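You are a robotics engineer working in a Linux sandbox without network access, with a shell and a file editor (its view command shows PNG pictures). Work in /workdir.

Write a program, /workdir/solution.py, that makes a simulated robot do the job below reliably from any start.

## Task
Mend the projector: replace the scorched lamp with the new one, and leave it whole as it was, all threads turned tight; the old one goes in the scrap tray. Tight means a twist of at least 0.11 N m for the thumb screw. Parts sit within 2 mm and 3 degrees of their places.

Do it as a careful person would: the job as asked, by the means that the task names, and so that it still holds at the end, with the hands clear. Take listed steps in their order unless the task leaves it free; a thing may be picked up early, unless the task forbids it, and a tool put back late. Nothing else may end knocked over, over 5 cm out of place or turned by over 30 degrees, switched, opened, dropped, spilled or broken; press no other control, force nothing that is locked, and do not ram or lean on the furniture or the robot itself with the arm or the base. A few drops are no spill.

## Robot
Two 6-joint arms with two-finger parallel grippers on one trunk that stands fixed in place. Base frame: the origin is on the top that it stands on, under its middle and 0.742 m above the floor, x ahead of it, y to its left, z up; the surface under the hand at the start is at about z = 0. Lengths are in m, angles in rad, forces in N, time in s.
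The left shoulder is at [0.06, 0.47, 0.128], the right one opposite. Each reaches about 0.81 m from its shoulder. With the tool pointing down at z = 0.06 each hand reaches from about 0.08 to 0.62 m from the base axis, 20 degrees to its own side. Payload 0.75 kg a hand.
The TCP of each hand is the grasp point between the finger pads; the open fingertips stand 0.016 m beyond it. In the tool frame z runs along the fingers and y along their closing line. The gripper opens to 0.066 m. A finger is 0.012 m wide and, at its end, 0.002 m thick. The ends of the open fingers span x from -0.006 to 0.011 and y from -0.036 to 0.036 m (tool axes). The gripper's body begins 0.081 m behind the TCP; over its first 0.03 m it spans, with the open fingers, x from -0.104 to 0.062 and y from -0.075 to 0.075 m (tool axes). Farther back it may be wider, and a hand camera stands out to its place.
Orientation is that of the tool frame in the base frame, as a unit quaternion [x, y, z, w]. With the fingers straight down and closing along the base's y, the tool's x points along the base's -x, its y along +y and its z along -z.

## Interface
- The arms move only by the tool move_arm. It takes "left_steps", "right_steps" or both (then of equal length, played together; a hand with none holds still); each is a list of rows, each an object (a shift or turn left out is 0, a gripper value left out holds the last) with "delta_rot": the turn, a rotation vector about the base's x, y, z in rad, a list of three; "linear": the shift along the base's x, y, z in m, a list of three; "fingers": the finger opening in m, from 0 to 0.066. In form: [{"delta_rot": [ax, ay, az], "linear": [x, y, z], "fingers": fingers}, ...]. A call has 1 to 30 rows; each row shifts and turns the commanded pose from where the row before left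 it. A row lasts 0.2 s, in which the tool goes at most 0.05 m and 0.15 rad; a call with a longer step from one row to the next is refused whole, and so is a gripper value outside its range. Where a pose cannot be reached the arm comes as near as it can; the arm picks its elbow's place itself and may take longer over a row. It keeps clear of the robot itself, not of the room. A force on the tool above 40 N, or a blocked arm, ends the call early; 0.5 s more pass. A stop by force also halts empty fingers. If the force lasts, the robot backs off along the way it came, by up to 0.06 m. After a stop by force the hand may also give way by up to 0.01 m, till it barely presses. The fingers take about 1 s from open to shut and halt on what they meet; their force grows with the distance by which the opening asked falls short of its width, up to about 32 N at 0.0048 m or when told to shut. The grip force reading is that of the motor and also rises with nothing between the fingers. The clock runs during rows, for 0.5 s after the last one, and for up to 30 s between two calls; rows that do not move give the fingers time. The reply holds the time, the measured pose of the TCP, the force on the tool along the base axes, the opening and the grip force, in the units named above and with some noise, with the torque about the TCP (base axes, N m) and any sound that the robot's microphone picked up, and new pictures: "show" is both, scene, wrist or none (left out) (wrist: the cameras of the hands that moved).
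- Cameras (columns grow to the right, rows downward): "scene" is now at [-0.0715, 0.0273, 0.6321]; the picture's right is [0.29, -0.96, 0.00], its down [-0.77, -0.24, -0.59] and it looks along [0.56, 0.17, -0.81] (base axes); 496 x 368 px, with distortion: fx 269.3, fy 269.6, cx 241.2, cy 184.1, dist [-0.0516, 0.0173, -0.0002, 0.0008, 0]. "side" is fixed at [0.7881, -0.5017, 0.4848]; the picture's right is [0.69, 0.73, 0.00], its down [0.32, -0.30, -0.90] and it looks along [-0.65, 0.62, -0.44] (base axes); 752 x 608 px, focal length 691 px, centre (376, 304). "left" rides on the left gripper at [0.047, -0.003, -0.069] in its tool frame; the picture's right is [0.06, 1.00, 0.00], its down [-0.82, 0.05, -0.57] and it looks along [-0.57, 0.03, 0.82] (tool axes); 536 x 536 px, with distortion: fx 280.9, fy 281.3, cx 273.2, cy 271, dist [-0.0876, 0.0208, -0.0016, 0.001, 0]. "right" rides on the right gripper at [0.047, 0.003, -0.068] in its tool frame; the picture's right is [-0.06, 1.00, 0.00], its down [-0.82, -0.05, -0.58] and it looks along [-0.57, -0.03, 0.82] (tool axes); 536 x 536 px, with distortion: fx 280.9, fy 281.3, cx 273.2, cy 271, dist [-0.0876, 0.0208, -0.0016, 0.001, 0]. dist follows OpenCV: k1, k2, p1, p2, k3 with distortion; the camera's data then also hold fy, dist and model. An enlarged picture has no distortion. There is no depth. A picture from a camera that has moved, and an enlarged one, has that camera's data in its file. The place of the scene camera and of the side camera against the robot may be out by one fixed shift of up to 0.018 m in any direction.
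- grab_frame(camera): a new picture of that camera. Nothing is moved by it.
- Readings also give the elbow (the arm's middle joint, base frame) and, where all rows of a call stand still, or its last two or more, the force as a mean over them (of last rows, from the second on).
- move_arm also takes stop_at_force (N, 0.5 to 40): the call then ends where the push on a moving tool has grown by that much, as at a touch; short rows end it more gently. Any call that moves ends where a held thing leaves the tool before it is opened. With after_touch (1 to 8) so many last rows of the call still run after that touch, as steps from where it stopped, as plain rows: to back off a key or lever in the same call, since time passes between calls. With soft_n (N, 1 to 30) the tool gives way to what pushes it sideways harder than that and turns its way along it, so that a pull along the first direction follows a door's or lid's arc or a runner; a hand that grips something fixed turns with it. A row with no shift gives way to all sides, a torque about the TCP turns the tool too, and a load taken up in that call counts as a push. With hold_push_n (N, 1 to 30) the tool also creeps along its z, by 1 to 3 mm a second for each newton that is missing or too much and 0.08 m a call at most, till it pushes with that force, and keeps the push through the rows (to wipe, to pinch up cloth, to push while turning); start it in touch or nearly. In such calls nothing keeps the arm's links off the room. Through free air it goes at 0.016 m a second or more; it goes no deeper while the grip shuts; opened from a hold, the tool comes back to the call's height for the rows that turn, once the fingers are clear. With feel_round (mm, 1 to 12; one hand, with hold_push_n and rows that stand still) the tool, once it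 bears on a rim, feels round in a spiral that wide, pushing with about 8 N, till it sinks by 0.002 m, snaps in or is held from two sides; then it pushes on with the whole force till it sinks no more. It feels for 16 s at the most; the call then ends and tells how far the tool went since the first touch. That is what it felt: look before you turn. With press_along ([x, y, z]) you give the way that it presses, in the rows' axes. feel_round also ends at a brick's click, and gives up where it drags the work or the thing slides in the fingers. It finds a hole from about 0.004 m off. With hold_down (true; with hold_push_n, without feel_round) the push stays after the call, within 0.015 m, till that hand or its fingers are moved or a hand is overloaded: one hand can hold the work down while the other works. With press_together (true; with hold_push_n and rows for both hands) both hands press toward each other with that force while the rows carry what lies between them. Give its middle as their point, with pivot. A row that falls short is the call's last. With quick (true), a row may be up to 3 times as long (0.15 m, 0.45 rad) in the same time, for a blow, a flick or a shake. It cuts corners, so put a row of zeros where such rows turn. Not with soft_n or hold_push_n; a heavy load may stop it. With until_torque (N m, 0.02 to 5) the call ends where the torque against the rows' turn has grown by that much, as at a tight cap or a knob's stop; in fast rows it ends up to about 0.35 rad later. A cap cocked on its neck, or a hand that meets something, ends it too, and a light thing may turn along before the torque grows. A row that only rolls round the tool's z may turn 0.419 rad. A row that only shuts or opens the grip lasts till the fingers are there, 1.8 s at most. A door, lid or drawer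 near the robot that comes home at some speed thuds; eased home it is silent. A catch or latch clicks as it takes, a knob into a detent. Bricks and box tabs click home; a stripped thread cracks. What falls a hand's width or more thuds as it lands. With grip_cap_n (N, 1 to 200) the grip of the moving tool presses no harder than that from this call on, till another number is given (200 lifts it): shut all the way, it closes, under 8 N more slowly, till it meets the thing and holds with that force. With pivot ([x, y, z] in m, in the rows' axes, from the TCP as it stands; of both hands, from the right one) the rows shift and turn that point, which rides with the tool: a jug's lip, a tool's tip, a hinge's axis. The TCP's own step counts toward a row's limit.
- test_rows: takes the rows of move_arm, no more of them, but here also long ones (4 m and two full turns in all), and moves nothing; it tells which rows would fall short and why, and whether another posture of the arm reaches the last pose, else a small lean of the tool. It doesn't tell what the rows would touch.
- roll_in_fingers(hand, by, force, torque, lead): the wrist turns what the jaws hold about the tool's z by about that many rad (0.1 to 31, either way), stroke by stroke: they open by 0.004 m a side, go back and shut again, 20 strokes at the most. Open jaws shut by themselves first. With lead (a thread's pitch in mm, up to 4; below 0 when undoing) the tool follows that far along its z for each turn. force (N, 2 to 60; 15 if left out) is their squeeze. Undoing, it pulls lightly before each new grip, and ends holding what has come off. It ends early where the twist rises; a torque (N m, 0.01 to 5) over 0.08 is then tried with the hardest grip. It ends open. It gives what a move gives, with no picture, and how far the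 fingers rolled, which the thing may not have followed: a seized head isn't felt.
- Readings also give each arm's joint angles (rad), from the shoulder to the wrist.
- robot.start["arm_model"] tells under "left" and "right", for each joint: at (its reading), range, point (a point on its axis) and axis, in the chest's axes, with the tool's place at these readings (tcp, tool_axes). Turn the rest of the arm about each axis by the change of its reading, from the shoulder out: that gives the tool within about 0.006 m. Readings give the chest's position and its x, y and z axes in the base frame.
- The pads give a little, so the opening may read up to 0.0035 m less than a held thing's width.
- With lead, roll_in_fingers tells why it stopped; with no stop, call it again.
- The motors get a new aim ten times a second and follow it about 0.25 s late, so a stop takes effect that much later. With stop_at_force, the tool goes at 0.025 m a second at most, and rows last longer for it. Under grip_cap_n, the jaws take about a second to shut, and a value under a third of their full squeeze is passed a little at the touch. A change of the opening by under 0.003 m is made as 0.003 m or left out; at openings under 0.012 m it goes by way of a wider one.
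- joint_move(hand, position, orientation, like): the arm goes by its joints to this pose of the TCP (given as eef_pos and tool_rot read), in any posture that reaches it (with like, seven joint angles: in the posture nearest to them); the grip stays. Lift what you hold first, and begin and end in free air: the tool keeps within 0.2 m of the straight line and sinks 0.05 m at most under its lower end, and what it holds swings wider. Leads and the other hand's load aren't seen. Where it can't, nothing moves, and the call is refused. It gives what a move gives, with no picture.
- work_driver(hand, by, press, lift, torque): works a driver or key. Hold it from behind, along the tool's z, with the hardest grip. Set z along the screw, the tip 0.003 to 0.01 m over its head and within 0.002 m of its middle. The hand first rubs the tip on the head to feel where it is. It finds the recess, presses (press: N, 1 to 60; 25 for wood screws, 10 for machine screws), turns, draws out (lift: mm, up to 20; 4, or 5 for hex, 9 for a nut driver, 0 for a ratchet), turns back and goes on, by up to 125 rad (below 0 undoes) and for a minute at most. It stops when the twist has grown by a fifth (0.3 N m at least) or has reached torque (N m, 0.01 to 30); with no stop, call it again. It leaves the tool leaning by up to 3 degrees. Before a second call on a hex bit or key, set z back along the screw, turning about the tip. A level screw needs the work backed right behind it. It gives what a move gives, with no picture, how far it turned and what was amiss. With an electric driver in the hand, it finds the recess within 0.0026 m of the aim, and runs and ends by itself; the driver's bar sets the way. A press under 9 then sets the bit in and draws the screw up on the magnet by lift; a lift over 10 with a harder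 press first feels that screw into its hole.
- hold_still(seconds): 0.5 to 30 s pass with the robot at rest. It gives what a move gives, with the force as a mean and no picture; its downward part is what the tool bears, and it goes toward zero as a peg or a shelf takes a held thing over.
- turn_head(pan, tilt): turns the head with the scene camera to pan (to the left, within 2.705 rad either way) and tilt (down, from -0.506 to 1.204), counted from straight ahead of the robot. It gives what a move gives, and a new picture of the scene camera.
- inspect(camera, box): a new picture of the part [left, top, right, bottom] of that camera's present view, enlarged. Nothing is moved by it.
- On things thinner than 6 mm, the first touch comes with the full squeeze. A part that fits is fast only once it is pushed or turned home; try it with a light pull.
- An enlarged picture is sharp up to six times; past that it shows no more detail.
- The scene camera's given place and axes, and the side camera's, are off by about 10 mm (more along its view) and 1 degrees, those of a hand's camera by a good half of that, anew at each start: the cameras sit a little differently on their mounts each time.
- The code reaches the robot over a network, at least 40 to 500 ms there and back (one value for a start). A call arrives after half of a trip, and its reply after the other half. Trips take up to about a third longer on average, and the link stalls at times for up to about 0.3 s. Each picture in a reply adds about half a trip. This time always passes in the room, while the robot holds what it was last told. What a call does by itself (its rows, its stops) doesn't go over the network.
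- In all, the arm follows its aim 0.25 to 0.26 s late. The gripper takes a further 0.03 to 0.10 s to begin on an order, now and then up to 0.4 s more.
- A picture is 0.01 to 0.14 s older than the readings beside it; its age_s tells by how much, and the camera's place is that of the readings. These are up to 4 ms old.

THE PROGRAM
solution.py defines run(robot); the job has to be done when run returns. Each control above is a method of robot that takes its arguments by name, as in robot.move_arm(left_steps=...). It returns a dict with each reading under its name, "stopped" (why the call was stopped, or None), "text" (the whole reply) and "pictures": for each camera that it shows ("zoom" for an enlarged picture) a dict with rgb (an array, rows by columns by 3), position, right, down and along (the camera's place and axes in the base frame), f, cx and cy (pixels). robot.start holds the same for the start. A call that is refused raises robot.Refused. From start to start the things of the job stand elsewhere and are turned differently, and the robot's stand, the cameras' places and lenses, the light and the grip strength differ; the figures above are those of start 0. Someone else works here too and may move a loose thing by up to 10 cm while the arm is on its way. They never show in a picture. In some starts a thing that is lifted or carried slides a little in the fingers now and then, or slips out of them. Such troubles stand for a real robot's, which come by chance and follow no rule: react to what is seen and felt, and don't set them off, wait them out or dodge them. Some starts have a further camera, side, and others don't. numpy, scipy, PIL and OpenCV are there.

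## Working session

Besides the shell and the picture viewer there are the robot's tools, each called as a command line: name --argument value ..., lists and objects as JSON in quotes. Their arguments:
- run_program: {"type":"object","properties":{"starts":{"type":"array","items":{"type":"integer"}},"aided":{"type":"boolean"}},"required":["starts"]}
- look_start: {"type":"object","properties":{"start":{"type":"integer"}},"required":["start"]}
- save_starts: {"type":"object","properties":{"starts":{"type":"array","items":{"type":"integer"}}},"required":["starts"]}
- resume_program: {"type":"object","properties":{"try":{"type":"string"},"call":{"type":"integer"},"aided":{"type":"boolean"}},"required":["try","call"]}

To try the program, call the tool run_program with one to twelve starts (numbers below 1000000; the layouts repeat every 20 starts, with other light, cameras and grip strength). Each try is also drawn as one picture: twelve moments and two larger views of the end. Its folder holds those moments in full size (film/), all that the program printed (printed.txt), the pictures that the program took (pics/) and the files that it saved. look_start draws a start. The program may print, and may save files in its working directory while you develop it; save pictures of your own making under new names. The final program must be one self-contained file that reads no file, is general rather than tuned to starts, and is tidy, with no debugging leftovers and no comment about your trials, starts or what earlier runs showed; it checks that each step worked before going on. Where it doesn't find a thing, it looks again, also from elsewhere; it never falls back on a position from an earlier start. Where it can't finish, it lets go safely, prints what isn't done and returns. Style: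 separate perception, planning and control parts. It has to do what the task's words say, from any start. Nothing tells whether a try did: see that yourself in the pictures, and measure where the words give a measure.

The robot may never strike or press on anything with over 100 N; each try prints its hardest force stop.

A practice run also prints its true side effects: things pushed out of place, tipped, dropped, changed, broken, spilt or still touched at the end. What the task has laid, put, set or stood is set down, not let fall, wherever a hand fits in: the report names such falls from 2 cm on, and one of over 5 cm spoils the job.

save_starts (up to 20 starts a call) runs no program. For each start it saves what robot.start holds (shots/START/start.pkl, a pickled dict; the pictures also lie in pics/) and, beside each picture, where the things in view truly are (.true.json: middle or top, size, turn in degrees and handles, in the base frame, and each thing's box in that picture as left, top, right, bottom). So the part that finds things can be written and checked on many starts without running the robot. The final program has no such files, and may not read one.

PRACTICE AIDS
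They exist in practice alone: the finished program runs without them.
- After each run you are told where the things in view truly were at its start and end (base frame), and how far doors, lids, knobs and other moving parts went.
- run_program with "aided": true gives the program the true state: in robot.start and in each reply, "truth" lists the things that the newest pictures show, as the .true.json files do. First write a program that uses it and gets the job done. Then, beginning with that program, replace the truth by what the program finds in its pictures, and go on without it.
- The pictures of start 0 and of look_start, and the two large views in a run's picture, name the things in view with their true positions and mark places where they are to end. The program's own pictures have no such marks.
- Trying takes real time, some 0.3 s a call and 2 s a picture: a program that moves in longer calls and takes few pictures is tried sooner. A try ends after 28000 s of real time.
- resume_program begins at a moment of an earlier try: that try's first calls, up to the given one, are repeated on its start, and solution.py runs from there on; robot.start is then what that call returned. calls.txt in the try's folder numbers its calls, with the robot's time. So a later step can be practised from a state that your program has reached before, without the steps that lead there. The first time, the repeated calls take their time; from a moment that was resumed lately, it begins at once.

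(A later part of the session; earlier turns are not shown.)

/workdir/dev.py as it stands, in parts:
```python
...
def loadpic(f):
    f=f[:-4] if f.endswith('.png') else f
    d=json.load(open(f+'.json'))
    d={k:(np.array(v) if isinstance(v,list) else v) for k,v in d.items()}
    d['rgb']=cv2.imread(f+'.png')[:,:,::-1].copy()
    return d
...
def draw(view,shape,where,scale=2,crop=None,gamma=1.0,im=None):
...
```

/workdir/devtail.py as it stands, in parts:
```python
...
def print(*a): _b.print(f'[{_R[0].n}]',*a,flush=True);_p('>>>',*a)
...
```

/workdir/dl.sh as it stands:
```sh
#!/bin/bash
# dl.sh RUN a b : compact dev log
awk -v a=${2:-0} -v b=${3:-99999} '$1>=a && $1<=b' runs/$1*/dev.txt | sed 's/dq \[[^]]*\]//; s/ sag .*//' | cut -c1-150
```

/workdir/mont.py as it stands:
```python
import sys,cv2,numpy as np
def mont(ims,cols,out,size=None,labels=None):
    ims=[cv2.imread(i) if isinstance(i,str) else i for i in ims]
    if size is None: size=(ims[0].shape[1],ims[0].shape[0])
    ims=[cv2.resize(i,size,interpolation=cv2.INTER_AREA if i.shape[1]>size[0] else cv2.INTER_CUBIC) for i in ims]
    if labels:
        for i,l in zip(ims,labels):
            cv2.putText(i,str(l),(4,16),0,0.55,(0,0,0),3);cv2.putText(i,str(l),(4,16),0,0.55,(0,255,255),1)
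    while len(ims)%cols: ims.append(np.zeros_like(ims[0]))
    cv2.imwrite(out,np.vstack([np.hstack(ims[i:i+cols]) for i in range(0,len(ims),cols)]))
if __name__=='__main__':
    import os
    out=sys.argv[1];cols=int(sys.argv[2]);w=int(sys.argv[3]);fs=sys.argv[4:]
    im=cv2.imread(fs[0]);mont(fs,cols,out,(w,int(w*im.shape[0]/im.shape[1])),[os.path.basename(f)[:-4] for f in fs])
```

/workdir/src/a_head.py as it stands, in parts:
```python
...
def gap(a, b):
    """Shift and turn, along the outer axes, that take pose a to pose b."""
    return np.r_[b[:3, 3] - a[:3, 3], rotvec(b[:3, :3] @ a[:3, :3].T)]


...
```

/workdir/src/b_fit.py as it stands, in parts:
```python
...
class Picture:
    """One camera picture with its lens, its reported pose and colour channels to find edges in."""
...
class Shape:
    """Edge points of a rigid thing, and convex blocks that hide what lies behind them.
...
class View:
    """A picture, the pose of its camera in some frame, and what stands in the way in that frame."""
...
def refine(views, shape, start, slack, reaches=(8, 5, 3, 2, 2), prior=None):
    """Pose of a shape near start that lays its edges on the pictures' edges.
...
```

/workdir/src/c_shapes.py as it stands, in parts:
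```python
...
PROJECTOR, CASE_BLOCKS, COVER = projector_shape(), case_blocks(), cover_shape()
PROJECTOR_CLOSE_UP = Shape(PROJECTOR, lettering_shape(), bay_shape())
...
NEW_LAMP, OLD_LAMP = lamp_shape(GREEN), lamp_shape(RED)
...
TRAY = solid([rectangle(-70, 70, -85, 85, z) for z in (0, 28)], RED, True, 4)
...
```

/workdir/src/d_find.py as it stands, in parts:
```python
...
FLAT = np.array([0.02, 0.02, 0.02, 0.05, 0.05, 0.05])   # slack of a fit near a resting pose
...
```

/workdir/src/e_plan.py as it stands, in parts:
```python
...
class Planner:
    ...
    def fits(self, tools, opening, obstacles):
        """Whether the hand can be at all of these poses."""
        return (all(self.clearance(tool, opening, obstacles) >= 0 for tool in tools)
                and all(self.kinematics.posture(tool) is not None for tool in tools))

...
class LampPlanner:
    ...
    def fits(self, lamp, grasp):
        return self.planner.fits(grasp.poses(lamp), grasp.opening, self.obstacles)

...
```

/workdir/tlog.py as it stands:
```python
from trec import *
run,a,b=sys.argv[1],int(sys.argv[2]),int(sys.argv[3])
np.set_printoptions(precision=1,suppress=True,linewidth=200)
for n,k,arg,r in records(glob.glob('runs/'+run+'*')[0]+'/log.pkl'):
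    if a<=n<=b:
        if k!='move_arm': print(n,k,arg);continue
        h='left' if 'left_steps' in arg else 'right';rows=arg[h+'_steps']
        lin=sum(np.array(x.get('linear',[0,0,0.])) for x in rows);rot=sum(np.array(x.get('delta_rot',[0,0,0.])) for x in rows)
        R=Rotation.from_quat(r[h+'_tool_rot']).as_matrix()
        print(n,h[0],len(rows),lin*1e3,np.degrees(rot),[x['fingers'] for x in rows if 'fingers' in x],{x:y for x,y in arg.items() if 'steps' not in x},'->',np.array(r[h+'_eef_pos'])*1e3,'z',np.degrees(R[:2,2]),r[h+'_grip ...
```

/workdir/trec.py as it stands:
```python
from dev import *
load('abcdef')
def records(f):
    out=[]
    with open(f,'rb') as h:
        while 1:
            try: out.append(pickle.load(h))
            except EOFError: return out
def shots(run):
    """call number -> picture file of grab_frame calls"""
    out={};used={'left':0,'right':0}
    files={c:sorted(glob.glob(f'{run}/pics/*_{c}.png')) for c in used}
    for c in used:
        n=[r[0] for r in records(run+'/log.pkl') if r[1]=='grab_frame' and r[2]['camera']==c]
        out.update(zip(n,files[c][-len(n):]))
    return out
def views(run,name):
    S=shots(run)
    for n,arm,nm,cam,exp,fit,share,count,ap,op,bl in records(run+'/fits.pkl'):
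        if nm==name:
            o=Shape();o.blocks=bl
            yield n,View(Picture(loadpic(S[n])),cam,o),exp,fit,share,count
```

```bash
cd /workdir && ./dl.sh 033_start32 245 335; python3 tlog.py 033_start32 256 268; python3 tlog.py 033_start32 296 318
```

```text
 245   458   spot l projector True 0.86/275 d [ 3.5 1.2 -0.4][-0.2 0.3 -0.5]  
 245   458   spot l cover True 0.94/377 d [-9.2 3.2 0.8][ 0.9 -0.3 1.9]  local [-52.9 171.5  4.9][ 0.7 -0.4 -43.1]
 245   458  pick cover 0.012 lean 7 [214.3 219.9 111. ][ 0.5 -0.4 -43. ]
 246   464   travel l [0.224 0.231 0.178] miss [0.8 2.6 8.6] 6s
 247   464   spot l projector True 0.66/95 d [-0.5 5.1 -0.4][ 5.1 -2.5 2.7]  
 247   464   spot l cover True 0.92/279 d [ 8.6 -1.2 -12.3][-5.5 2.1 -2.5]  local [-44.9 168.9 -7.6][ -5.4 -0.4 -45.5]
 249   466   spot l projector False 0.50/34 d [-0.5 0.1 -0.6][-0.1 -0.1 0.2]  
 249   466   spot l cover True 0.94/265 d [-0.2 0.1 0. ][ 0.  0.1 -0.1]  local [-45.2 169.  -7.6][ -5.4 -0.4 -45.6]
 251   468   spot l projector False 0.28/9 d [-3.5 3.5 1.3][ 0.2 1.2 -4.5]  
 251   468   spot l cover True 0.93/231 d [-0.4 0.1 -0.1][-0.1 0.1 0.1]  local [-45.6 169.1 -7.7][ -5.5 -0.3 -45.5]
 255   474   closed 0.012 0.011
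 257   478   travel l [0.221 0.225 0.165] miss [1.4 0.8 3.3] 2s
 258   478   spot l cover True 0.97/201 d [ 0.9 -0.9 0.1][ 0.2 -0.2 -0.1]  
 258   478   spot l projector False 0.52/28 d [-0.3 -2.2 -1.2][-0.1 -0.1 0.2]  
 265   488   touch False [ 0.6 -0.9 -11.6][-0.4 -0.2 -0.2]
 265   488 >>> take the cover off: the cover finds nothing to rest on
 267   492   travel l [0.22  0.226 0.165] miss [0.3 1.2 5.5] 2s
 268   492   spot l cover True 0.97/193 d [-0.2 -1.  0.8][-4.  1.5 0.7]  
 268   492   spot l projector False 0.47/23 d [ 0.2 -2.2 -2.3][-0.1 -0.1 0.2]  
 274   500   touch True [ 1.1 -1.6 -7.9][-0.6 -0.2 -0.1]
 276   504 STEP 4 take the cover off
 277   509   travel l [0.216 0.22  0.234] miss [1.3 0.1 3. ] 5s
 278   509   spot l projector True 0.83/262 d [ 1.3 -5.5 0.5][-5.2 2.4 -2.7]  
 278   509   spot l cover True 0.94/381 d [-7.2 2.2 10. ][ 1.1 -0.4 1.9]  local [-50.3 170.5  5.2][ 0.8 -0.3 -43.2]
 278   509 STEP 5 put the old lamp in the tray
 279   514   travel l [0.33 0.47 0.25] miss [1.9 0.9 6.7] 5s
 280   516   detect tray True [ 296.6 -183.5  0. ][ -0.  -0. 178.1] 0.5s
 281   522   travel r [0.259 0.024 0.217] miss [1.7 1.7 5.7] 6s
 282   522   spot r projector True 0.87/400 d [ 7.2 -1.2 1.3][-0.2 0.5 -0. ]  
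 282   522   spot r old lamp True 0.59/145 d [ 1.2 0. -3.7][ 1. -2.4 0.2]  local [ 1.3  0.1 -28.7][ 1. -2.4 0.2]
 282   522  pick old lamp 0.012 lean 17 [276.5 46.7 79.5][ 0.5 -2.  0.3]
 284   527   travel r [0.274 0.034 0.144] miss [3.2 0.5 4.5] 3s
 285   527   spot r projector True 0.75/150 d [-0. -0.4 -1.9][ 0.2 -1.  0.1]  
 285   527   spot r old lamp True 0.56/128 d [-1.4 -1.  3.7][-0.2 1.4 -0.3]  local [ -0.2 -1. -25. ][ 0.9 -1. -0.1]
 287   529   spot r projector True 0.73/126 d [-0.3 -0.3 -0. ][-0. -0.1 0.1]  
 287   529   spot r old lamp True 0.58/128 d [ 0.1 0.8 -0.2][-0.3 0.3 -0.2]  local [ -0.1 -0.2 -25.2][ 0.6 -0.8 -0.2]
 289   531   spot r projector True 0.79/110 d [ 0.1 -0.2 -0.3][-0.1 0. -0.1]  
 289   531   spot r old lamp True 0.55/118 d [-0.2 0.1 0.2][-0.1 0.1 0.1]  local [ -0.3 -0.1 -25. ][ 0.5 -0.6 -0.1]
 292   536   closed 0.012 0.0114
 293   538   push 4.0 True moved [-0.1 0.1 -0.1][ 0. -0.  0.1] F [-0.4, -1.0, -3.7] 0.0114
 294   539   push 8.0 True moved [-0.1 -0. -0. ][-0. 0. -0.] F [2.0, 2.6, -5.5] 0.0114
 295   540   push 12.0 True moved [-0.  0.1 0. ][0. 0. 0.] F [-0.8, -3.1, -9.5] 0.0114
 296   542    ! move_arm {'heard': 'pop'}
 296   542   push 16.0 True moved [0.9 0.7 3.6][ 0.6 -0.1 -0. ] F [-1.2, -5.0, -5.9] 0.0115
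 298   551   travel r [ 0.297 -0.183  0.126] miss [3.6 0.8 6.9] 5s
 299   551   spot r old lamp True 0.79/169 d [-0.4 -0.1 -0.1][-1.  0.7 -0.1]  
 299   551   spot r tray True 0.92/35 d [-10.3 -18. -19.3][ 1. -0.3 1.3]  
 306   562    ! move_arm {'stopped': 'stopped in row 2 (right hand): the force on the tool passed its limit at 40 N (the readings are from after the s
 306   562 >>> put the old lamp in the tray: the right arm was stopped on its way
 308   565   travel r [ 0.301 -0.185  0.116] miss [10.5 25.7 56.7] 2s
 309   565   spot r old lamp True 0.79/168 d [0.1 0. 0.4][ 0.1 -0.6 -0.2]  
 309   565   spot r tray True 0.96/52 d [-0.2 -0.  0.1][-1. -0.  0.5]  
 315   573    ! move_arm {'stopped': 'stopped in row 2 (right hand): the force on the tool passed its limit at 40 N (the readings are from after the s
 315   573 >>> put the old lamp in the tray: the right arm was stopped on its way
 317   576   travel r [ 0.305 -0.18   0.119] miss [ 26.8  25.3 105.6] 2s
 318   576   spot r old lamp True 0.78/174 d [0.2 0. 1.1][ 0.7 -1.2 -0.5]  
 318   576   spot r tray False 0.92/26 d [-1.2 0. -4.1][-0.3 0.1 0.5]  
 319   578   detect tray True [ 295.2 -182.9  0. ][ 0. -0.  1.9] 0.5s
 320   581   travel r [ 0.296 -0.182  0.125] miss [ 0.4  6.5 24.2] 3s
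 321   581   spot r old lamp True 0.78/176 d [-0. -0.  0.1][0.1 0.5 0.1]  
 321   581   spot r tray True 0.95/35 d [15.1 2.9 10.4][ 0.6 0. -0.1]  
 326   589   touch True [ 1.  0.5 -0.5][ 0.7 -0.5 -0.2]
 328   593 STEP 5 put the old lamp in the tray
 329   598   travel r [ 0.33 -0.47  0.25] miss [ 3.7  0.  19.8] 5s
 330   600   detect tray True [ 295.6 -183.8  0. ][ -0.  -0. 179.1] 0.6s
 331   604   travel r [ 0.311 -0.179  0.19 ] miss [ 2.8  6.4 11.1] 5s
 332   604   spot r old lamp True 0.88/281 d [-3.2 -2.8 2. ][-1.5 0.2 -0.6]  
 332   604 STEP 6 put the new lamp in
 333   609   travel r [ 0.33 -0.47  0.25] miss [2.2 1.5 4.7] 5s
 334   612   travel l [0.346 0.47  0.176] miss [1.7 1.5 9.8] 2s
 335   612   spot l new lamp True 0.88/296 d [-0.7 -0.9 -0.1][0.4 0.2 0. ]  
 335   612  pick new lamp 0.012 lean 16 [345.1 469.4 56.1][ 0.3 -0.4 91.7]
256 l 7 [-1.   2.5 35.9] [-0.5 -0.8 -0.5] [] {} -> [221.2 219.8 166.7] z [-5.1 -9.2] 0.011 [0.7, -0.5, -6.1]  
257 l 6 [ 0.1 -2.4 -6.1] [ 6.1 -0.3  0.7] [] {} -> [221.  217.3 166.5] z [-4. -4.] 0.011 [-3.6, 5.0, -4.8]  
258 grab_frame {'camera': 'left'}
259 l 2 [-1.6  4.8 -4.7] [-1.3 -0.2  0. ] [] {} -> [221.2 219.6 160.9] z [-3.9 -4.6] 0.011 [4.2, -6.0, 1.2]  
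260 l 5 [ -1.3  -1.1 -22.2] [ 1.3  0.9 -0.2] [] {} -> [221.1 219.7 143.5] z [-4.1 -4.4] 0.011 [1.3, -0.2, 2.0]  
261 l 2 [ 0.9  0.7 -3.1] [ 0.2 -0.2  0.4] [] {} -> [221.3 219.6 140.4] z [-4.4 -4.2] 0.011 [0.7, -0.5, 2.7]  
262 l 2 [-0.1  0.2  3.6] [-1.  -0.8  0. ] [] {} -> [221.5 219.1 140. ] z [-3.7 -4.8] 0.011 [4.3, -6.4, 1.4]  
263 l 2 [ 0.1 -0.1 -9.5] [1.  0.7 0. ] [] {} -> [221.6 218.8 138. ] z [-3.8 -4.5] 0.011 [-0.6, 1.1, 8.7]  
264 l 2 [ 0.  0. -3.] [ 0. -0.  0.] [] {} -> [221.7 218.7 135.6] z [-3.8 -4.6] 0.0111 [0.9, 0.0, 9.4]  
265 l 2 [ 0.7 -0.9  2.4] [-0.4 -0.3 -0.2] [] {} -> [221.7 218.7 135.6] z [-3.8 -4.6] 0.0111 [0.5, 0.7, 4.6]  
266 l 8 [ 0.6 -1.6 41.2] [-1.4 -0.9 -0.3] [] {} -> [220.6 219.3 165.9] z [-3.9 -4.6] 0.011 [-0.1, 0.3, -5.5]  
267 l 6 [ 0.5 -0.5 -5.3] [1.3 0.9 0.1] [] {} -> [220.7 219.8 166. ] z [-4.4 -4.2] 0.011 [-3.8, 4.7, -3.7]  
268 grab_frame {'camera': 'left'}
296 r 3 [0.3 1.3 5.2] [ 0.7 -0.2 -0. ] [] {} -> [273.4  45.1 102.8] z [ 1.1 14.4] 0.0115 [-1.2, -5.0, -5.9]  pop
297 r 19 [-0.7 -5.9 58.7] [-3.8  1.2 -0.4] [] {} -> [273.9  46.1 187.8] z [ 1.3 14.2] 0.0114 [-5.8, -12.5, -7.0]  
298 r 18 [  21.7 -235.3  -70.4] [-1.3  2.3  0.8] [] {} -> [ 296.5 -189.   125.6] z [-0.8 13.5] 0.0114 [0.1, 0.0, 1.5]  
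299 grab_frame {'camera': 'right'}
300 r 6 [-13.3 -16.9 -51.5] [ 1.1 -0.7  0.1] [] {} -> [ 281.5 -204.    78.7] z [ 0.3 15.3] 0.0114 [0.8, 0.4, 13.8]  
301 r 2 [ 4.3  1.9 -1.5] [-0.4  0.5 -0.2] [] {} -> [ 284.  -201.8   78.8] z [-0.3 15.3] 0.0114 [-7.2, -7.5, 12.3]  
302 r 2 [-2.5 -6.2 -9. ] [-1.2  0.3 -0.8] [] {} -> [ 284.4 -201.5   78.7] z [ 0.2 15.3] 0.0114 [-2.8, -2.4, 28.8]  
303 r 2 [-1.1 -3.3 -4.9] [-0.7  0.4  0.5] [] {} -> [ 284.5 -201.4   78.6] z [ 0.4 15.3] 0.0114 [-3.2, -1.2, 32.0]  
304 r 2 [-2.6 -4.3 -4.9] [-1.   1.1  0.2] [] {} -> [ 284.5 -201.4   78.7] z [ 0.4 15.3] 0.0114 [-4.7, 0.6, 29.6]  
305 r 2 [-1.4 -3.5 -4.8] [-0.7  0.8  0.1] [] {} -> [ 284.6 -201.2   78.7] z [ 0.4 15.3] 0.0114 [-5.5, 1.7, 36.6]  
306 r 2 [-1.6 -3.7 -4.7] [-0.7  0.8  0.1] [] {} -> [ 284.4 -201.2   78.5] z [ 0.2 15.6] 0.0114 [-0.3, -1.5, 2.1] stopped in row 2 (right hand): the force on the tool passed its limit at 40 N (the readings are from after the stop); the commanded pose is now the measured one 
307 r 2 [ -0.2 -10.8 -24.3] [-2.6  1.8 -0.4] [] {} -> [ 285.4 -201.    78.6] z [ 0.2 16. ] 0.0114 [-9.7, -5.0, 33.6]  
308 r 6 [ 2.1 -2.1 26.3] [-1.2  0.3 -0.1] [] {} -> [ 285.3 -214.5   81. ] z [-1.8 11.9] 0.0114 [-2.4, -1.6, -1.9]  
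309 grab_frame {'camera': 'right'}
310 r 3 [ -5.5   7.2 -18.5] [1.6 0.2 0.4] [] {} -> [ 289.4 -205.7   78.5] z [-0.1 14.7] 0.0114 [-0.6, -5.8, 28.6]  
311 r 2 [-5.9  0.9 -4.8] [-0.4  0.6  0.9] [] {} -> [ 289.4 -205.5   78.3] z [-0.1 15.2] 0.0114 [0.6, -7.8, 31.5]  
312 r 2 [-6.7 -1.1 -4.8] [-1.4  0.8  0.7] [] {} -> [ 289.4 -205.4   78. ] z [ 0.1 14.9] 0.0114 [4.2, -5.6, 32.0]  
313 r 2 [-6.5  1.1 -3.9] [-0.4  0.9  1.1] [] {} -> [ 289.3 -205.5   77.5] z [ 0.2 14.9] 0.0114 [6.7, -5.8, 33.9]  
314 r 2 [-5.9  0.4 -3.5] [-0.6  0.9  0.8] [] {} -> [ 289.1 -205.3   77.4] z [ 0.1 15.1] 0.0114 [7.9, -9.0, 35.7]  
315 r 2 [-5.1 -0.7 -3.5] [-1.1  0.7  0.4] [] {} -> [ 286.4 -203.4   77.6] z [-0.1 14.9] 0.0114 [-2.6, 1.7, 2.3] stopped in row 2 (right hand): the force on the tool passed its limit at 40 N (the readings are from after the stop); the commanded pose is now the measured one 
316 r 2 [-25.4   3.7 -21.6] [-3.   3.3  3.4] [] {} -> [ 286.5 -203.8   77.4] z [-0.  14.9] 0.0114 [6.6, -6.4, 29.5]  
317 r 6 [-3.   1.  26.9] [-1.   1.   0.6] [] {} -> [ 258.9 -201.6   81.4] z [-5.  10.7] 0.0114 [-2.6, -2.6, -4.6]  
318 grab_frame {'camera': 'right'}
```

```bash
cd /workdir && ./dl.sh 033_start32 222 246; cat > t_show.py <<'EOF'
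from trec import *
run=glob.glob('runs/'+sys.argv[1]+'*')[0];name=sys.argv[2];want=list(map(int,sys.argv[3:]))
SH={'projector':PROJECTOR_CLOSE_UP,'tray':TRAY,'cover':COVER,'new lamp':NEW_LAMP,'old lamp':OLD_LAMP}[name]
fs=[]
for n,v,exp,fit,share,count in views(run,name):
    if n in want:
        cv2.imwrite(f'/tmp/s_{n}.jpg',draw(v,SH,fit,1.5,gamma=.8));fs.append(f'/tmp/s_{n}.jpg')
import subprocess;subprocess.run(['python3','mont.py','/tmp/m.png',str(min(3,len(fs)) if len(fs)!=4 else 2),'700',*fs])
EOF
python3 t_show.py 033_start32 projector 245 247 258
```

```text
 222   416 STEP 4 take the cover off
 223   421   travel r [ 0.33 -0.47  0.25] miss [ 1.9  0.4 13.8] 5s
 224   427   travel l [0.275 0.046 0.224] miss [1.8 0.3 7.1] 6s
 225   427   spot l projector True 0.83/255 d [-11.5  1.  0.3][ 0.3 0.7 -0.1]  
 225   427   spot l cover True 1.00/402 d [-0.3 0.2 1.3][-0.4 0.3 -0.2]  local [ 0.1 0. -0.9][-0.3 -0.8 -0. ]
 225   427  pick cover 0.012 lean 8 [264.2 46.6 106.2][ 0. -0.5 0.4]
 227   432   travel l [0.263 0.062 0.173] miss [1.6 0.5 6.2] 3s
 228   432   spot l cover True 0.98/302 d [-0.2 -0.  0.5][0.1 0.4 0. ]  local [-0.1 -0. -0.4][-0.2 -0.4 -0. ]
 230   433   spot l cover True 0.98/282 d [-0. -0. 0.][-0. -0. -0.]  local [-0.1 -0. -0.4][-0.2 -0.5 -0. ]
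 232   435   spot l cover True 0.98/255 d [0. 0. 0.1][-0.1 0.1 -0. ]  local [-0.1 -0. -0.2][-0.3 -0.4 -0.1]
 235   440   closed 0.012 0.011
 237   446   travel l [0.224 0.225 0.151] miss [ 1.4  3.  17.2] 4s
 238   446   spot l cover True 0.95/191 d [-0.2 0.5 -0.2][ 0.2 -0.3 -0. ]  
 238   446   spot l projector False 0.46/24 d [ 3.2 1.5 -1. ][ 0.1 -0.8 0.2]  
 241   450   touch True [-0. -2.4 1.1][-0.4 -0.3 0. ]
 244   458   travel l [0.218 0.215 0.231] miss [ 2.2  1.3 11.4] 5s
 245   458   spot l projector True 0.86/275 d [ 3.5 1.2 -0.4][-0.2 0.3 -0.5]  
 245   458   spot l cover True 0.94/377 d [-9.2 3.2 0.8][ 0.9 -0.3 1.9]  local [-52.9 171.5  4.9][ 0.7 -0.4 -43.1]
 245   458  pick cover 0.012 lean 7 [214.3 219.9 111. ][ 0.5 -0.4 -43. ]
 246   464   travel l [0.224 0.231 0.178] miss [0.8 2.6 8.6] 6s
```

View /tmp/m.png

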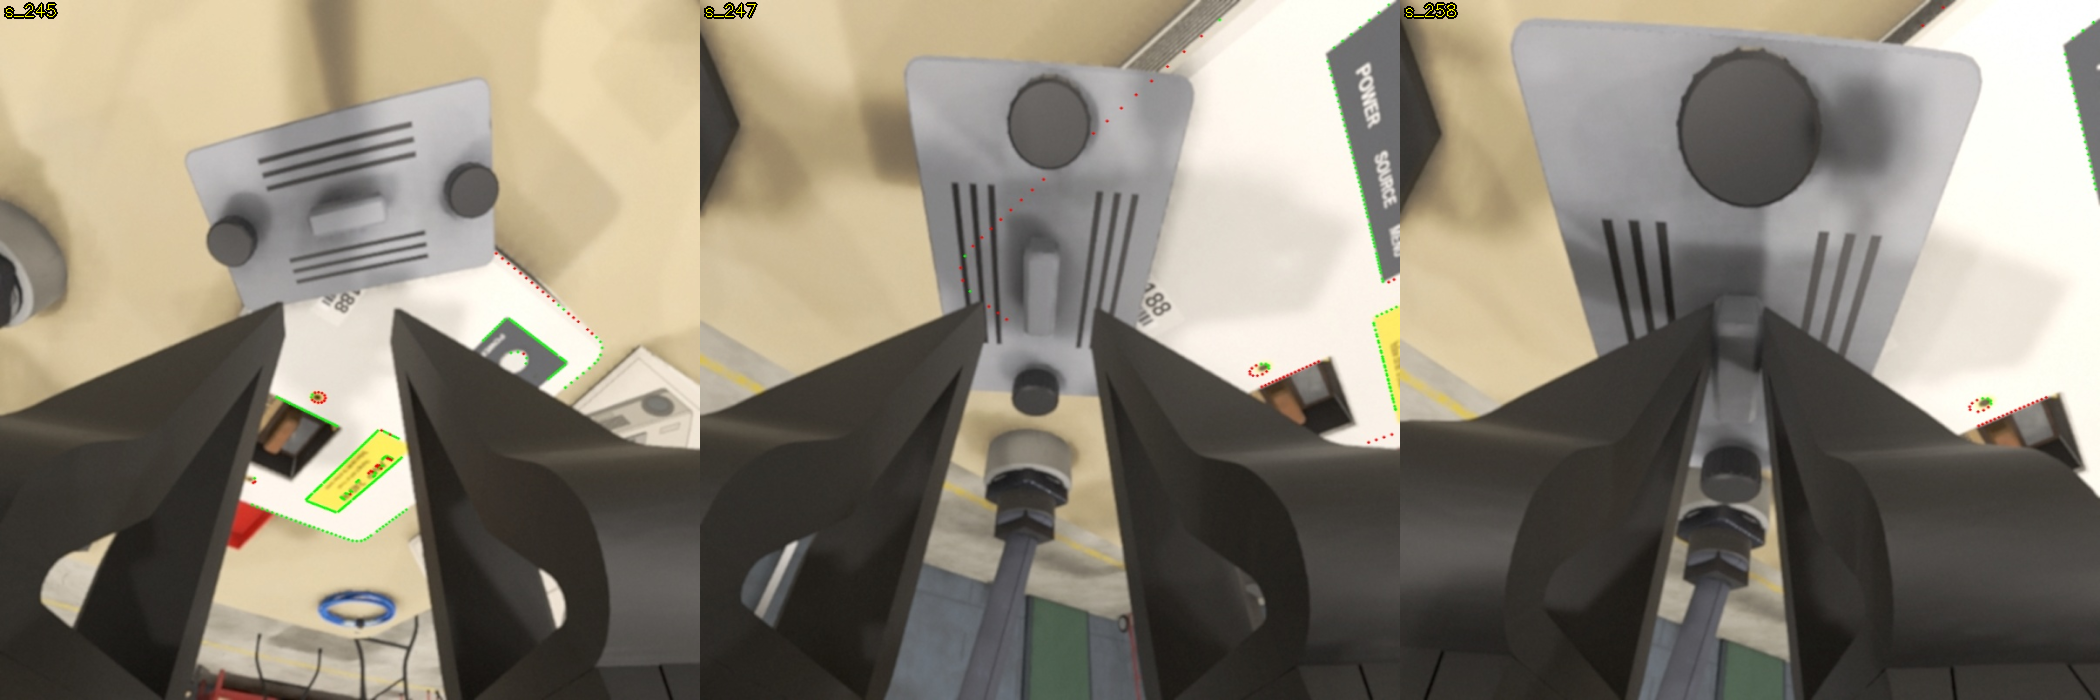

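```bash
cd /workdir && cat > t_weak.py <<'EOF'
from trec import *
np.set_printoptions(precision=1,suppress=True,linewidth=200)
SH={'projector':PROJECTOR_CLOSE_UP,'tray':TRAY,'cover':COVER,'new lamp':NEW_LAMP,'old lamp':OLD_LAMP}
for run in sorted(glob.glob('runs/033_*')+glob.glob('runs/032_*')):
    S=shots(run)
    for n,arm,nm,cam,exp,fit,share,count,ap,op,bl in records(run+'/fits.pkl'):
        g=gap(exp,fit);tilt=np.degrees(np.hypot(*g[3:5]))
        if share>=.45 and count>=35 and (nm=='tray' or (nm=='projector' and (tilt>1.3 or (abs(g[2])>.004))) or (nm!='projector' and (tilt>3 or abs(g[2])>.008))):
            o=Shape();o.blocks=bl;v=View(Picture(loadpic(S[n])),cam,o)
            f=refine([v],SH[nm],fit,FLAT,(2,))
            print(run[5:],n,arm[0],nm,f'{share:.2f}/{count:.0f} firm {f.firmness:.2f}',g[:3]*1e3,np.degrees(g[3:]))
EOF
python3 t_weak.py; python3 - <<'EOF'
import sys;sys.path.insert(0,'/workdir')
from trec import *
np.set_printoptions(precision=1,suppress=True,linewidth=200)
for run in sorted(glob.glob('/workdir/runs/033_*')+glob.glob('/workdir/runs/032_*')):
    L=records(run+'/log.pkl');F=[]
    for i,(n,k,a,r) in enumerate(L[:-1]):
        if k=='move_arm' and L[i+1][1]=='grab_frame':
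            h='left' if 'left_steps' in a else 'right'
            if r[h+'_grip_width']>.025 or r[h+'_eef_pos'][2]>.14: F.append(r[h+'_wrist_force'])
    F=np.array(F);print(run[-11:],len(F),'z',np.percentile(F[:,2],[0,50,95,100]),'xy',np.percentile(np.hypot(F[:,0],F[:,1]),[50,95,100]))
EOF
```

```text
032_start26 5 l projector 0.92/319 firm 0.56 [ 8.3 -4.   1.7] [-0.3  1.7 -1.2]
032_start26 120 r projector 0.96/360 firm 0.76 [3.7 7.9 1.9] [ 1.5 -0.   1.5]
032_start26 220 r projector 0.86/165 firm 0.52 [-0.6 -0.6 -1.2] [ 0.  -1.4  0.3]
032_start26 230 r old lamp 0.85/183 firm 0.39 [-0.1 -0.7 -8.7] [ 0.3  0.1 -0.1]
032_start26 230 r tray 1.00/42 firm 1.00 [-6.7  3.3  0.7] [-0.1  0.   0.8]
032_start26 401 r projector 1.00/79 firm 0.37 [ 1.2 -0.2 -0.2] [ 0.6 -1.2 -0.2]
032_start27 5 l projector 0.89/322 firm 0.53 [-14.2  -0.7   5.2] [-0.8  4.8 -4.8]
032_start27 118 r projector 0.90/364 firm 0.40 [ 2.3 -3.6  3.3] [-0.6  1.3 -0.5]
032_start27 202 r projector 0.99/89 firm 0.81 [-0.4  0.8 -2.5] [ 0.4 -1.3 -0.2]
032_start44 5 l projector 0.92/328 firm 0.38 [ 3.1 11.2  1. ] [ 0.5  3.9 -0.1]
032_start44 137 r projector 0.93/403 firm 0.64 [-11.2  -5.7   5.2] [ 0.8  3.3 -2.9]
032_start44 248 r tray 1.00/46 firm 1.00 [-14.9  -6.   -3.5] [-0.7 -0.3  1.4]
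032_start45 5 l projector 0.82/282 firm 0.26 [5.6 7.2 5.4] [-0.9  0.4 -0. ]
032_start45 241 r tray 1.00/37 firm 1.00 [-2.3  2.4 -0.8] [-0.1  0.1  2.2]
032_start45 444 l cover 0.97/376 firm 0.82 [  0.3   1.1 -15.9] [-0.4  0.3 -0.5]
033_start27 5 l projector 0.89/325 firm 0.53 [-13.7  -0.5   5.3] [-0.7  4.7 -4.8]
033_start27 128 r projector 0.90/369 firm 0.36 [ 1.6 -3.1  3.3] [-0.5  1.4 -0.4]
033_start27 266 r tray 1.00/37 firm 1.00 [-9.4 -2.8 -3.7] [-0.3  0.2  0.7]
033_start27 453 r projector 1.00/76 firm 1.00 [-0.4 -0.1 -2.1] [ 0.8 -1.2 -0.2]
033_start28 4 l projector 0.82/346 firm 0.29 [-16.6 -17.5   6.4] [-2.3  3.9  2.5]
033_start29 5 l projector 0.86/276 firm 0.29 [2. 5. 3.] [ 1.1 -1.7 -0.4]
033_start29 124 r projector 0.96/328 firm 0.74 [ 9.7 -3.5 -0.8] [-2.1  0.1  0.1]
033_start29 244 r tray 1.00/40 firm 1.00 [-2.1  0.  -3.2] [-0.2  0.   0.7]
033_start30 5 l projector 0.96/284 firm 0.68 [-19.4  -1.8   0. ] [ 2.2 -1.3 -4.9]
033_start30 121 r projector 0.93/420 firm 0.49 [-9.4  4.8  2.8] [1.3 0.7 1.6]
033_start30 250 r tray 1.00/43 firm 1.00 [-21.5  -2.1  -1.1] [0.2 0.2 1.3]
033_start30 275 l new lamp 0.88/182 firm 0.65 [ -0.3   0.3 -10.3] [0.8 0.1 0. ]
033_start30 301 l new lamp 0.52/124 firm 0.24 [-0.2 -0.4  1.4] [4.8 4.  0.5]
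033_start30 335 l projector 0.96/199 firm 0.69 [-0.6  0.1 -1.4] [-1.1 -1.  -0.3]
033_start31 5 l projector 0.93/301 firm 0.57 [-2.1 -7.1  0.2] [ 1.4 -1.1 -2. ]
033_start31 138 r projector 0.93/359 firm 0.60 [-11.   -1.2   5.4] [ 1.3  4.4 -3.1]
033_start31 260 r tray 1.00/46 firm 1.00 [-11.2   6.2  -1.4] [-0.1  0.4  0.5]
033_start32 5 l projector 0.55/172 firm 0.11 [-35.5  -5.9   2.1] [-2.2  2.   0.1]
033_start32 146 r projector 0.94/313 firm 0.74 [11.9 -7.2 -1.1] [-1.8  1.2 -2.5]
033_start32 247 l projector 0.66/95 firm 0.09 [-0.5  5.1 -0.4] [ 5.1 -2.5  2.7]
033_start32 247 l cover 0.92/280 firm 0.65 [  8.6  -1.2 -12.3] [-5.5  2.1 -2.5]
033_start32 268 l cover 0.97/194 firm 0.76 [-0.2 -1.   0.8] [-4.   1.5  0.7]
033_start32 278 l projector 0.83/262 firm 0.54 [ 1.3 -5.5  0.5] [-5.2  2.4 -2.7]
033_start32 278 l cover 0.94/381 firm 0.73 [-7.2  2.2 10. ] [ 1.1 -0.4  1.9]
033_start32 299 r tray 0.92/35 firm 0.36 [-10.3 -18.  -19.3] [ 1.  -0.3  1.3]
033_start32 309 r tray 0.96/53 firm 0.84 [-0.2 -0.   0.1] [-1.  -0.   0.5]
033_start32 321 r tray 0.95/35 firm 1.00 [15.1  2.9 10.4] [ 0.6  0.  -0.1]
033_start32 378 l projector 0.74/87 firm 0.21 [-1.   4.5 -1.7] [ 4.7 -3.4  2.5]
033_start32 378 l cover 0.93/274 firm 0.73 [ 8.1 -1.4 -9.4] [-5.   3.1 -2.4]
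033_start32 387 l projector 0.99/145 firm 0.97 [-3.5 -5.9  1.9] [-4.4  3.2 -2.1]
033_start32 494 r projector 1.00/90 firm 0.99 [-0.5 -2.6 -4.8] [ 0.6 -0.9 -0. ]
033_start33 5 l projector 0.91/223 firm 0.35 [22.7  7.  -0.2] [2.3 0.9 3. ]
033_start33 161 r projector 0.97/352 firm 0.80 [ 7.8  0.4 -0.3] [-1.6 -2.3  3.4]
033_start33 290 r tray 1.00/65 firm 1.00 [ 0.2 -0.  -0.7] [-0.5  0.   1.7]
033_start33 356 l projector 0.93/65 firm 0.01 [-1.   2.3  4.1] [-0.2  0.2  0.3]
033_start34 5 l projector 0.84/325 firm 0.23 [-15.1   6.    6.1] [-0.2  0.1 -1.1]
033_start34 134 r projector 0.92/422 firm 0.44 [ 3.4 -2.3  2. ] [-1.4  0.5  1.1]
033_start34 253 r tray 1.00/48 firm 1.00 [-9.8 10.  -3.7] [-0.3  0.3  2. ]
033_start34 421 r projector 1.00/89 firm 1.00 [-0.1 -0.2 -1.6] [ 0.9 -1.3 -0.2]
032_start26 90 z [-6.4 -0.2  3.1  3.8] xy [ 2.5 12.6 14. ]
032_start27 40 z [-5.8 -0.3  3.8  4.4] xy [ 3.  13.1 15.1]
032_start44 99 z [-6.   0.2  3.3  4.2] xy [ 5.6 15.2 17.1]
032_start45 141 z [-7.   0.6  3.6  8.8] xy [ 6.  16.3 17.7]
033_start27 90 z [-6.6 -0.7  3.7  4.3] xy [ 2.6 11.7 14.8]
033_start28 39 z [-5.3 -0.7  3.   3.6] xy [ 4.6 11.3 11.7]
033_start29 77 z [-5.4 -0.3  3.   4.1] xy [ 2.9 10.9 13.1]
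033_start30 79 z [-5.8 -1.4  3.7 11.4] xy [ 5.3 15.  17.3]
033_start31 97 z [-7.3  0.1  3.1  3.7] xy [ 2.4 11.5 14.5]
033_start32 94 z [-6.5 -0.1  3.6  4.4] xy [ 3.6 11.6 14.8]
033_start33 74 z [-5.7  0.2  3.5  4. ] xy [ 4.1 13.  15.8]
033_start34 82 z [-5.8  0.2  2.9  4.5] xy [ 3.2 11.8 13.8]
```

```bash
cd /workdir && ls src && wc -l src/*.py && cat build.py && cat devtail.py
```

```text
a_head.py
b_fit.py
c_shapes.py
d_find.py
e_plan.py
f_arm.py
g_job.py
   76 src/a_head.py
  325 src/b_fit.py
  112 src/c_shapes.py
  181 src/d_find.py
  336 src/e_plan.py
  271 src/f_arm.py
  647 src/g_job.py
 1948 total
import sys,glob
s=''.join(open(f).read() for f in sorted(glob.glob('/workdir/src/*.py')))
if len(sys.argv)>1:
    cfg=eval('dict('+sys.argv[1]+')')
    if 'state' in cfg:
        cfg['state']=glob.glob('/workdir/runs/'+cfg['state']+'*')[0]; cfg.setdefault('first',int(cfg['state'].split('state_')[1].split('_')[0]));print(cfg['state'])
    if 'hook' in cfg: cfg['hook']=open(cfg['hook']).read()
    s+=open('/workdir/devtail.py').read().replace('__CFG__',repr(cfg))
open('/workdir/solution.py','w').write(s);compile(s,'solution.py','exec');print(len(s.splitlines()),'lines')

# ===================== DEV ONLY =====================
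import sys as _sys, pickle as _pickle, time as _time, os as _os, json as _json, traceback as _tb
_sys.path.insert(0,'/workdir')
from dev import draw as _draw
np.set_printoptions(precision=4,suppress=True,linewidth=190)
CFG=__CFG__
class _Log:
    def __init__(s,robot,n=0): s._r=robot;s.n=n;s.start=robot.start;s.Refused=robot.Refused;s.t=robot.start.get('t',0);s.last=robot.start
    def __getattr__(s,k):
        f=getattr(s._r,k)
        def g(**a):
            r=f(**a);s.n+=1;s.last=r;s.t=r.get('t',s.t)
            _pickle.dump((s.n,k,a,{x:y for x,y in r.items() if x not in('pictures','text','truth')}),open('log.pkl','ab'))
            odd={x:y for x,y in r.items() if y is not None and not x.startswith(('left_','right_','chest','head')) and x not in('text','t','pictures','truth','arm_model','taken') and 'stopped in' not in x and 'joints allow' not in x and 'so far' not in x}
            if odd and k!='inspect': _p('   !',k,str(odd)[:230])
            return r
        return g
_R=[None]
import builtins as _b
def _p(*a): _b.print(f'{_R[0].n:4d} {_R[0].t:5.0f}',*a,file=open('dev.txt','a'),flush=True)
def print(*a): _b.print(f'[{_R[0].n}]',*a,flush=True);_p('>>>',*a)
def _f6(g): return f'{(g[:3]*1e3).round(1)}{np.degrees(g[3:]).round(1)}'.replace('  ',' ')
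def _wrap(cls,name,after=None,before=None):
    f=getattr(cls,name)
    def g(self,*a,**k):
        b=before(self,*a,**k) if before else None
        r=f(self,*a,**k)
        if after: after(self,r,b,*a,**k)
        return r
    setattr(cls,name,g)
_FITS=[];_track=track
def track(view,shape,where,reach,*a,**k):
    f=_track(view,shape,where,reach,*a,**k);_FITS.append((view,shape,f,where));return f
_TW=[];_rw=right_way_round
def right_way_round(v,s,f,lead=1.0):
    r=_rw(v,s,f,lead)
    if lead>1: _TW.append(r if r is not f else None)
    return r
def _spot(self,r,b,arm,picture,thing,*a,**k):
    view,shape,f,where=_FITS[-1];del _FITS[:]
    if _TW and _TW[-1] is not None: f=_TW[-1];_p('  TWIN')
    del _TW[:]
    quiet=thing is self.projector and f.share>.8 and np.abs(gap(where,f.pose)[:3]).max()<.002 and not CFG.get('loud')
    if not quiet: _p('  spot',arm.name[0],thing.name,r,f'{f.share:.2f}/{int(f.count)}','d',_f6(gap(where,f.pose)),'dq',np.degrees(arm.kinematics.offsets).round(1),('local '+_f6(gap(np.eye(4),thing.local))) if thing.base is self.projector else '')
    if f.share<.7 or CFG.get('loud'):
        cv2.imwrite(f'fit_{_R[0].n:04d}_{thing.name.replace(" ","")}.jpg',_draw(view,shape,f.pose,2,gamma=.7))
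    _pickle.dump((_R[0].n,arm.name,thing.name,view.camera,where,f.pose,f.share,f.count,arm.pose,arm.opening,view.obstacles.blocks),open('fits.pkl','ab'))
_wrap(Workplace,'spot',_spot)
_wrap(Workplace,'detect',lambda s,r,b,thing,*a:_p('  detect',thing.name,r,_f6(gap(np.eye(4),thing.pose)) if r else '',f'{_time.process_time()-b:.1f}s'),lambda *a:_time.process_time())
_wrap(Arm,'settle',lambda s,r,b,target,within:(_R[0].n-b>4) and _p('  settle',_R[0].n-b,(s.miss(target)*1e3).round(1)),lambda *a,**k:_R[0].n)
_wrap(Arm,'travel',lambda s,r,b,goal,o:_p('  travel',s.name[0],goal[:3,3].round(3),'miss',(s.miss(goal)*1e3).round(1),f'{_R[0].t-b:.0f}s','sag',(s.sag*1e3).round()),lambda *a:_R[0].t)
_wrap(Arm,'push',lambda s,r,b,force:abs(force[2])>3 and _p('  push',force[2],r,'moved',_f6(gap(b,s.pose)),'F',_R[0].last[s.name+'_wrist_force'],s.opening),lambda s,f:s.pose)
_wrap(Arm,'touch_down',lambda s,r,b,e,*a,**k:_p('  touch',r,_f6(gap(e,s.pose))))
_wrap(Arm,'close',lambda s,r,b,w,*a:abs(w-.0215)>1e-4 and _p('  closed',w,s.opening))
_wrap(Arm,'calibrate',lambda s,r,b,p:s.mount is not b and _p('  mount',s.name[0],round(s.mount_share,2),_f6(gap(b,s.mount))),lambda s,p:s.mount)
_wrap(Workplace,'screw_height',lambda s,r,b,arm,side:_p('  screw',side,round(r*1e3,2)))
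_wrap(Arm,'roll',lambda s,r,b,angle,*a,**k:(abs(angle)<.06 or not r) and _p('  roll',round(angle,2),r,round(s.twist,3)))
_wrap(Handling,'aim',lambda s,r,b,*a,**k:_p('  aim',_R[0].n-b,round(r*1e3,1)),lambda *a,**k:_R[0].n)
_search=search
def search(views,shape,*a,**k):
    f=_search(views,shape,*a,**k)
    if shape is SCREW: _SF[:]=[views[0],f]
    return f
_SF=[]
def _screw(s,r,b,arm,picture,side):
    v,f=_SF;_p('  spot screw',side,f'{f.share:.2f}/{int(f.count)}',_f6(gap(hanging(side),r.local)))
    if CFG.get('loud') or f.share<.55: cv2.imwrite(f'fit_{_R[0].n:04d}_screw{side}.jpg',_draw(v,SCREW,f.pose,2,gamma=.7))
_wrap(Workplace,'spot_screw',_screw)
_wrap(Job,'screws_sink',lambda s,r,b,arm:_p('  sink',r,(apply(s.on_projector(s.cover),SCREW_TIPS)*1e3).round(1).tolist()))
_wrap(Handling,'pick',None,lambda s,arm,t,g:_p(' pick',t.name,g.width,'lean',round(np.degrees(g.lean(t.pose))),_f6(gap(np.eye(4),t.pose))))
class _Pk(_pickle.Pickler):
    def persistent_id(s,o): return 'robot' if o is _R[0] else ('cls:'+o.__name__ if isinstance(o,type) and o.__name__ in globals() and o.__module__==__name__ else ('glob:'+_G[id(o)] if id(o) in _G else None))
class _Un(_pickle.Unpickler):
    def persistent_load(s,k): return _R[0] if k=='robot' else globals()[k.split(':')[1]]
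_G={id(v):k for k,v in globals().items() if k.isupper() and isinstance(v,(Shape,np.ndarray))}
def _recover(self):
    if CFG.get('halt',1): raise SystemExit
_wrap(Job,'recover',None,_recover)
def _dump(job,k):
    for a in job.arms: a.heard=a.heard[-500:]
    _Pk(open(f'state_{k}.pkl','wb')).dump((_R[0].n,job))
_steps=Job.steps
def _logged(self):
    def one(k,name,step):
        def g():
            _p('STEP',k,name);_dump(self,f'{k}_{_R[0].n}')
            if k==CFG.get('stop'): raise SystemExit
            if CFG.get('hook'): exec(CFG['hook'],globals(),dict(job=self,k=k))
            step()
        return name,g
    return [one(k,*s) for k,s in enumerate(_steps(self)) if k>=CFG.get('first',0) and k not in CFG.get('skip',())]
Job.steps=_logged
_run=run
def run(robot):
    _R[0]=robot=_Log(robot)
    if CFG.get('state'):
        robot.n,job=_Un(open(CFG['state'],'rb')).load()
        cls=Job
        class _Same(cls):
            def __new__(c,robot): return job
        globals()['Job']=_Same
    try: _run(robot)
    except SystemExit: pass
    print('END t',round(_R[0].t),'cpu',round(_time.process_time()))
```

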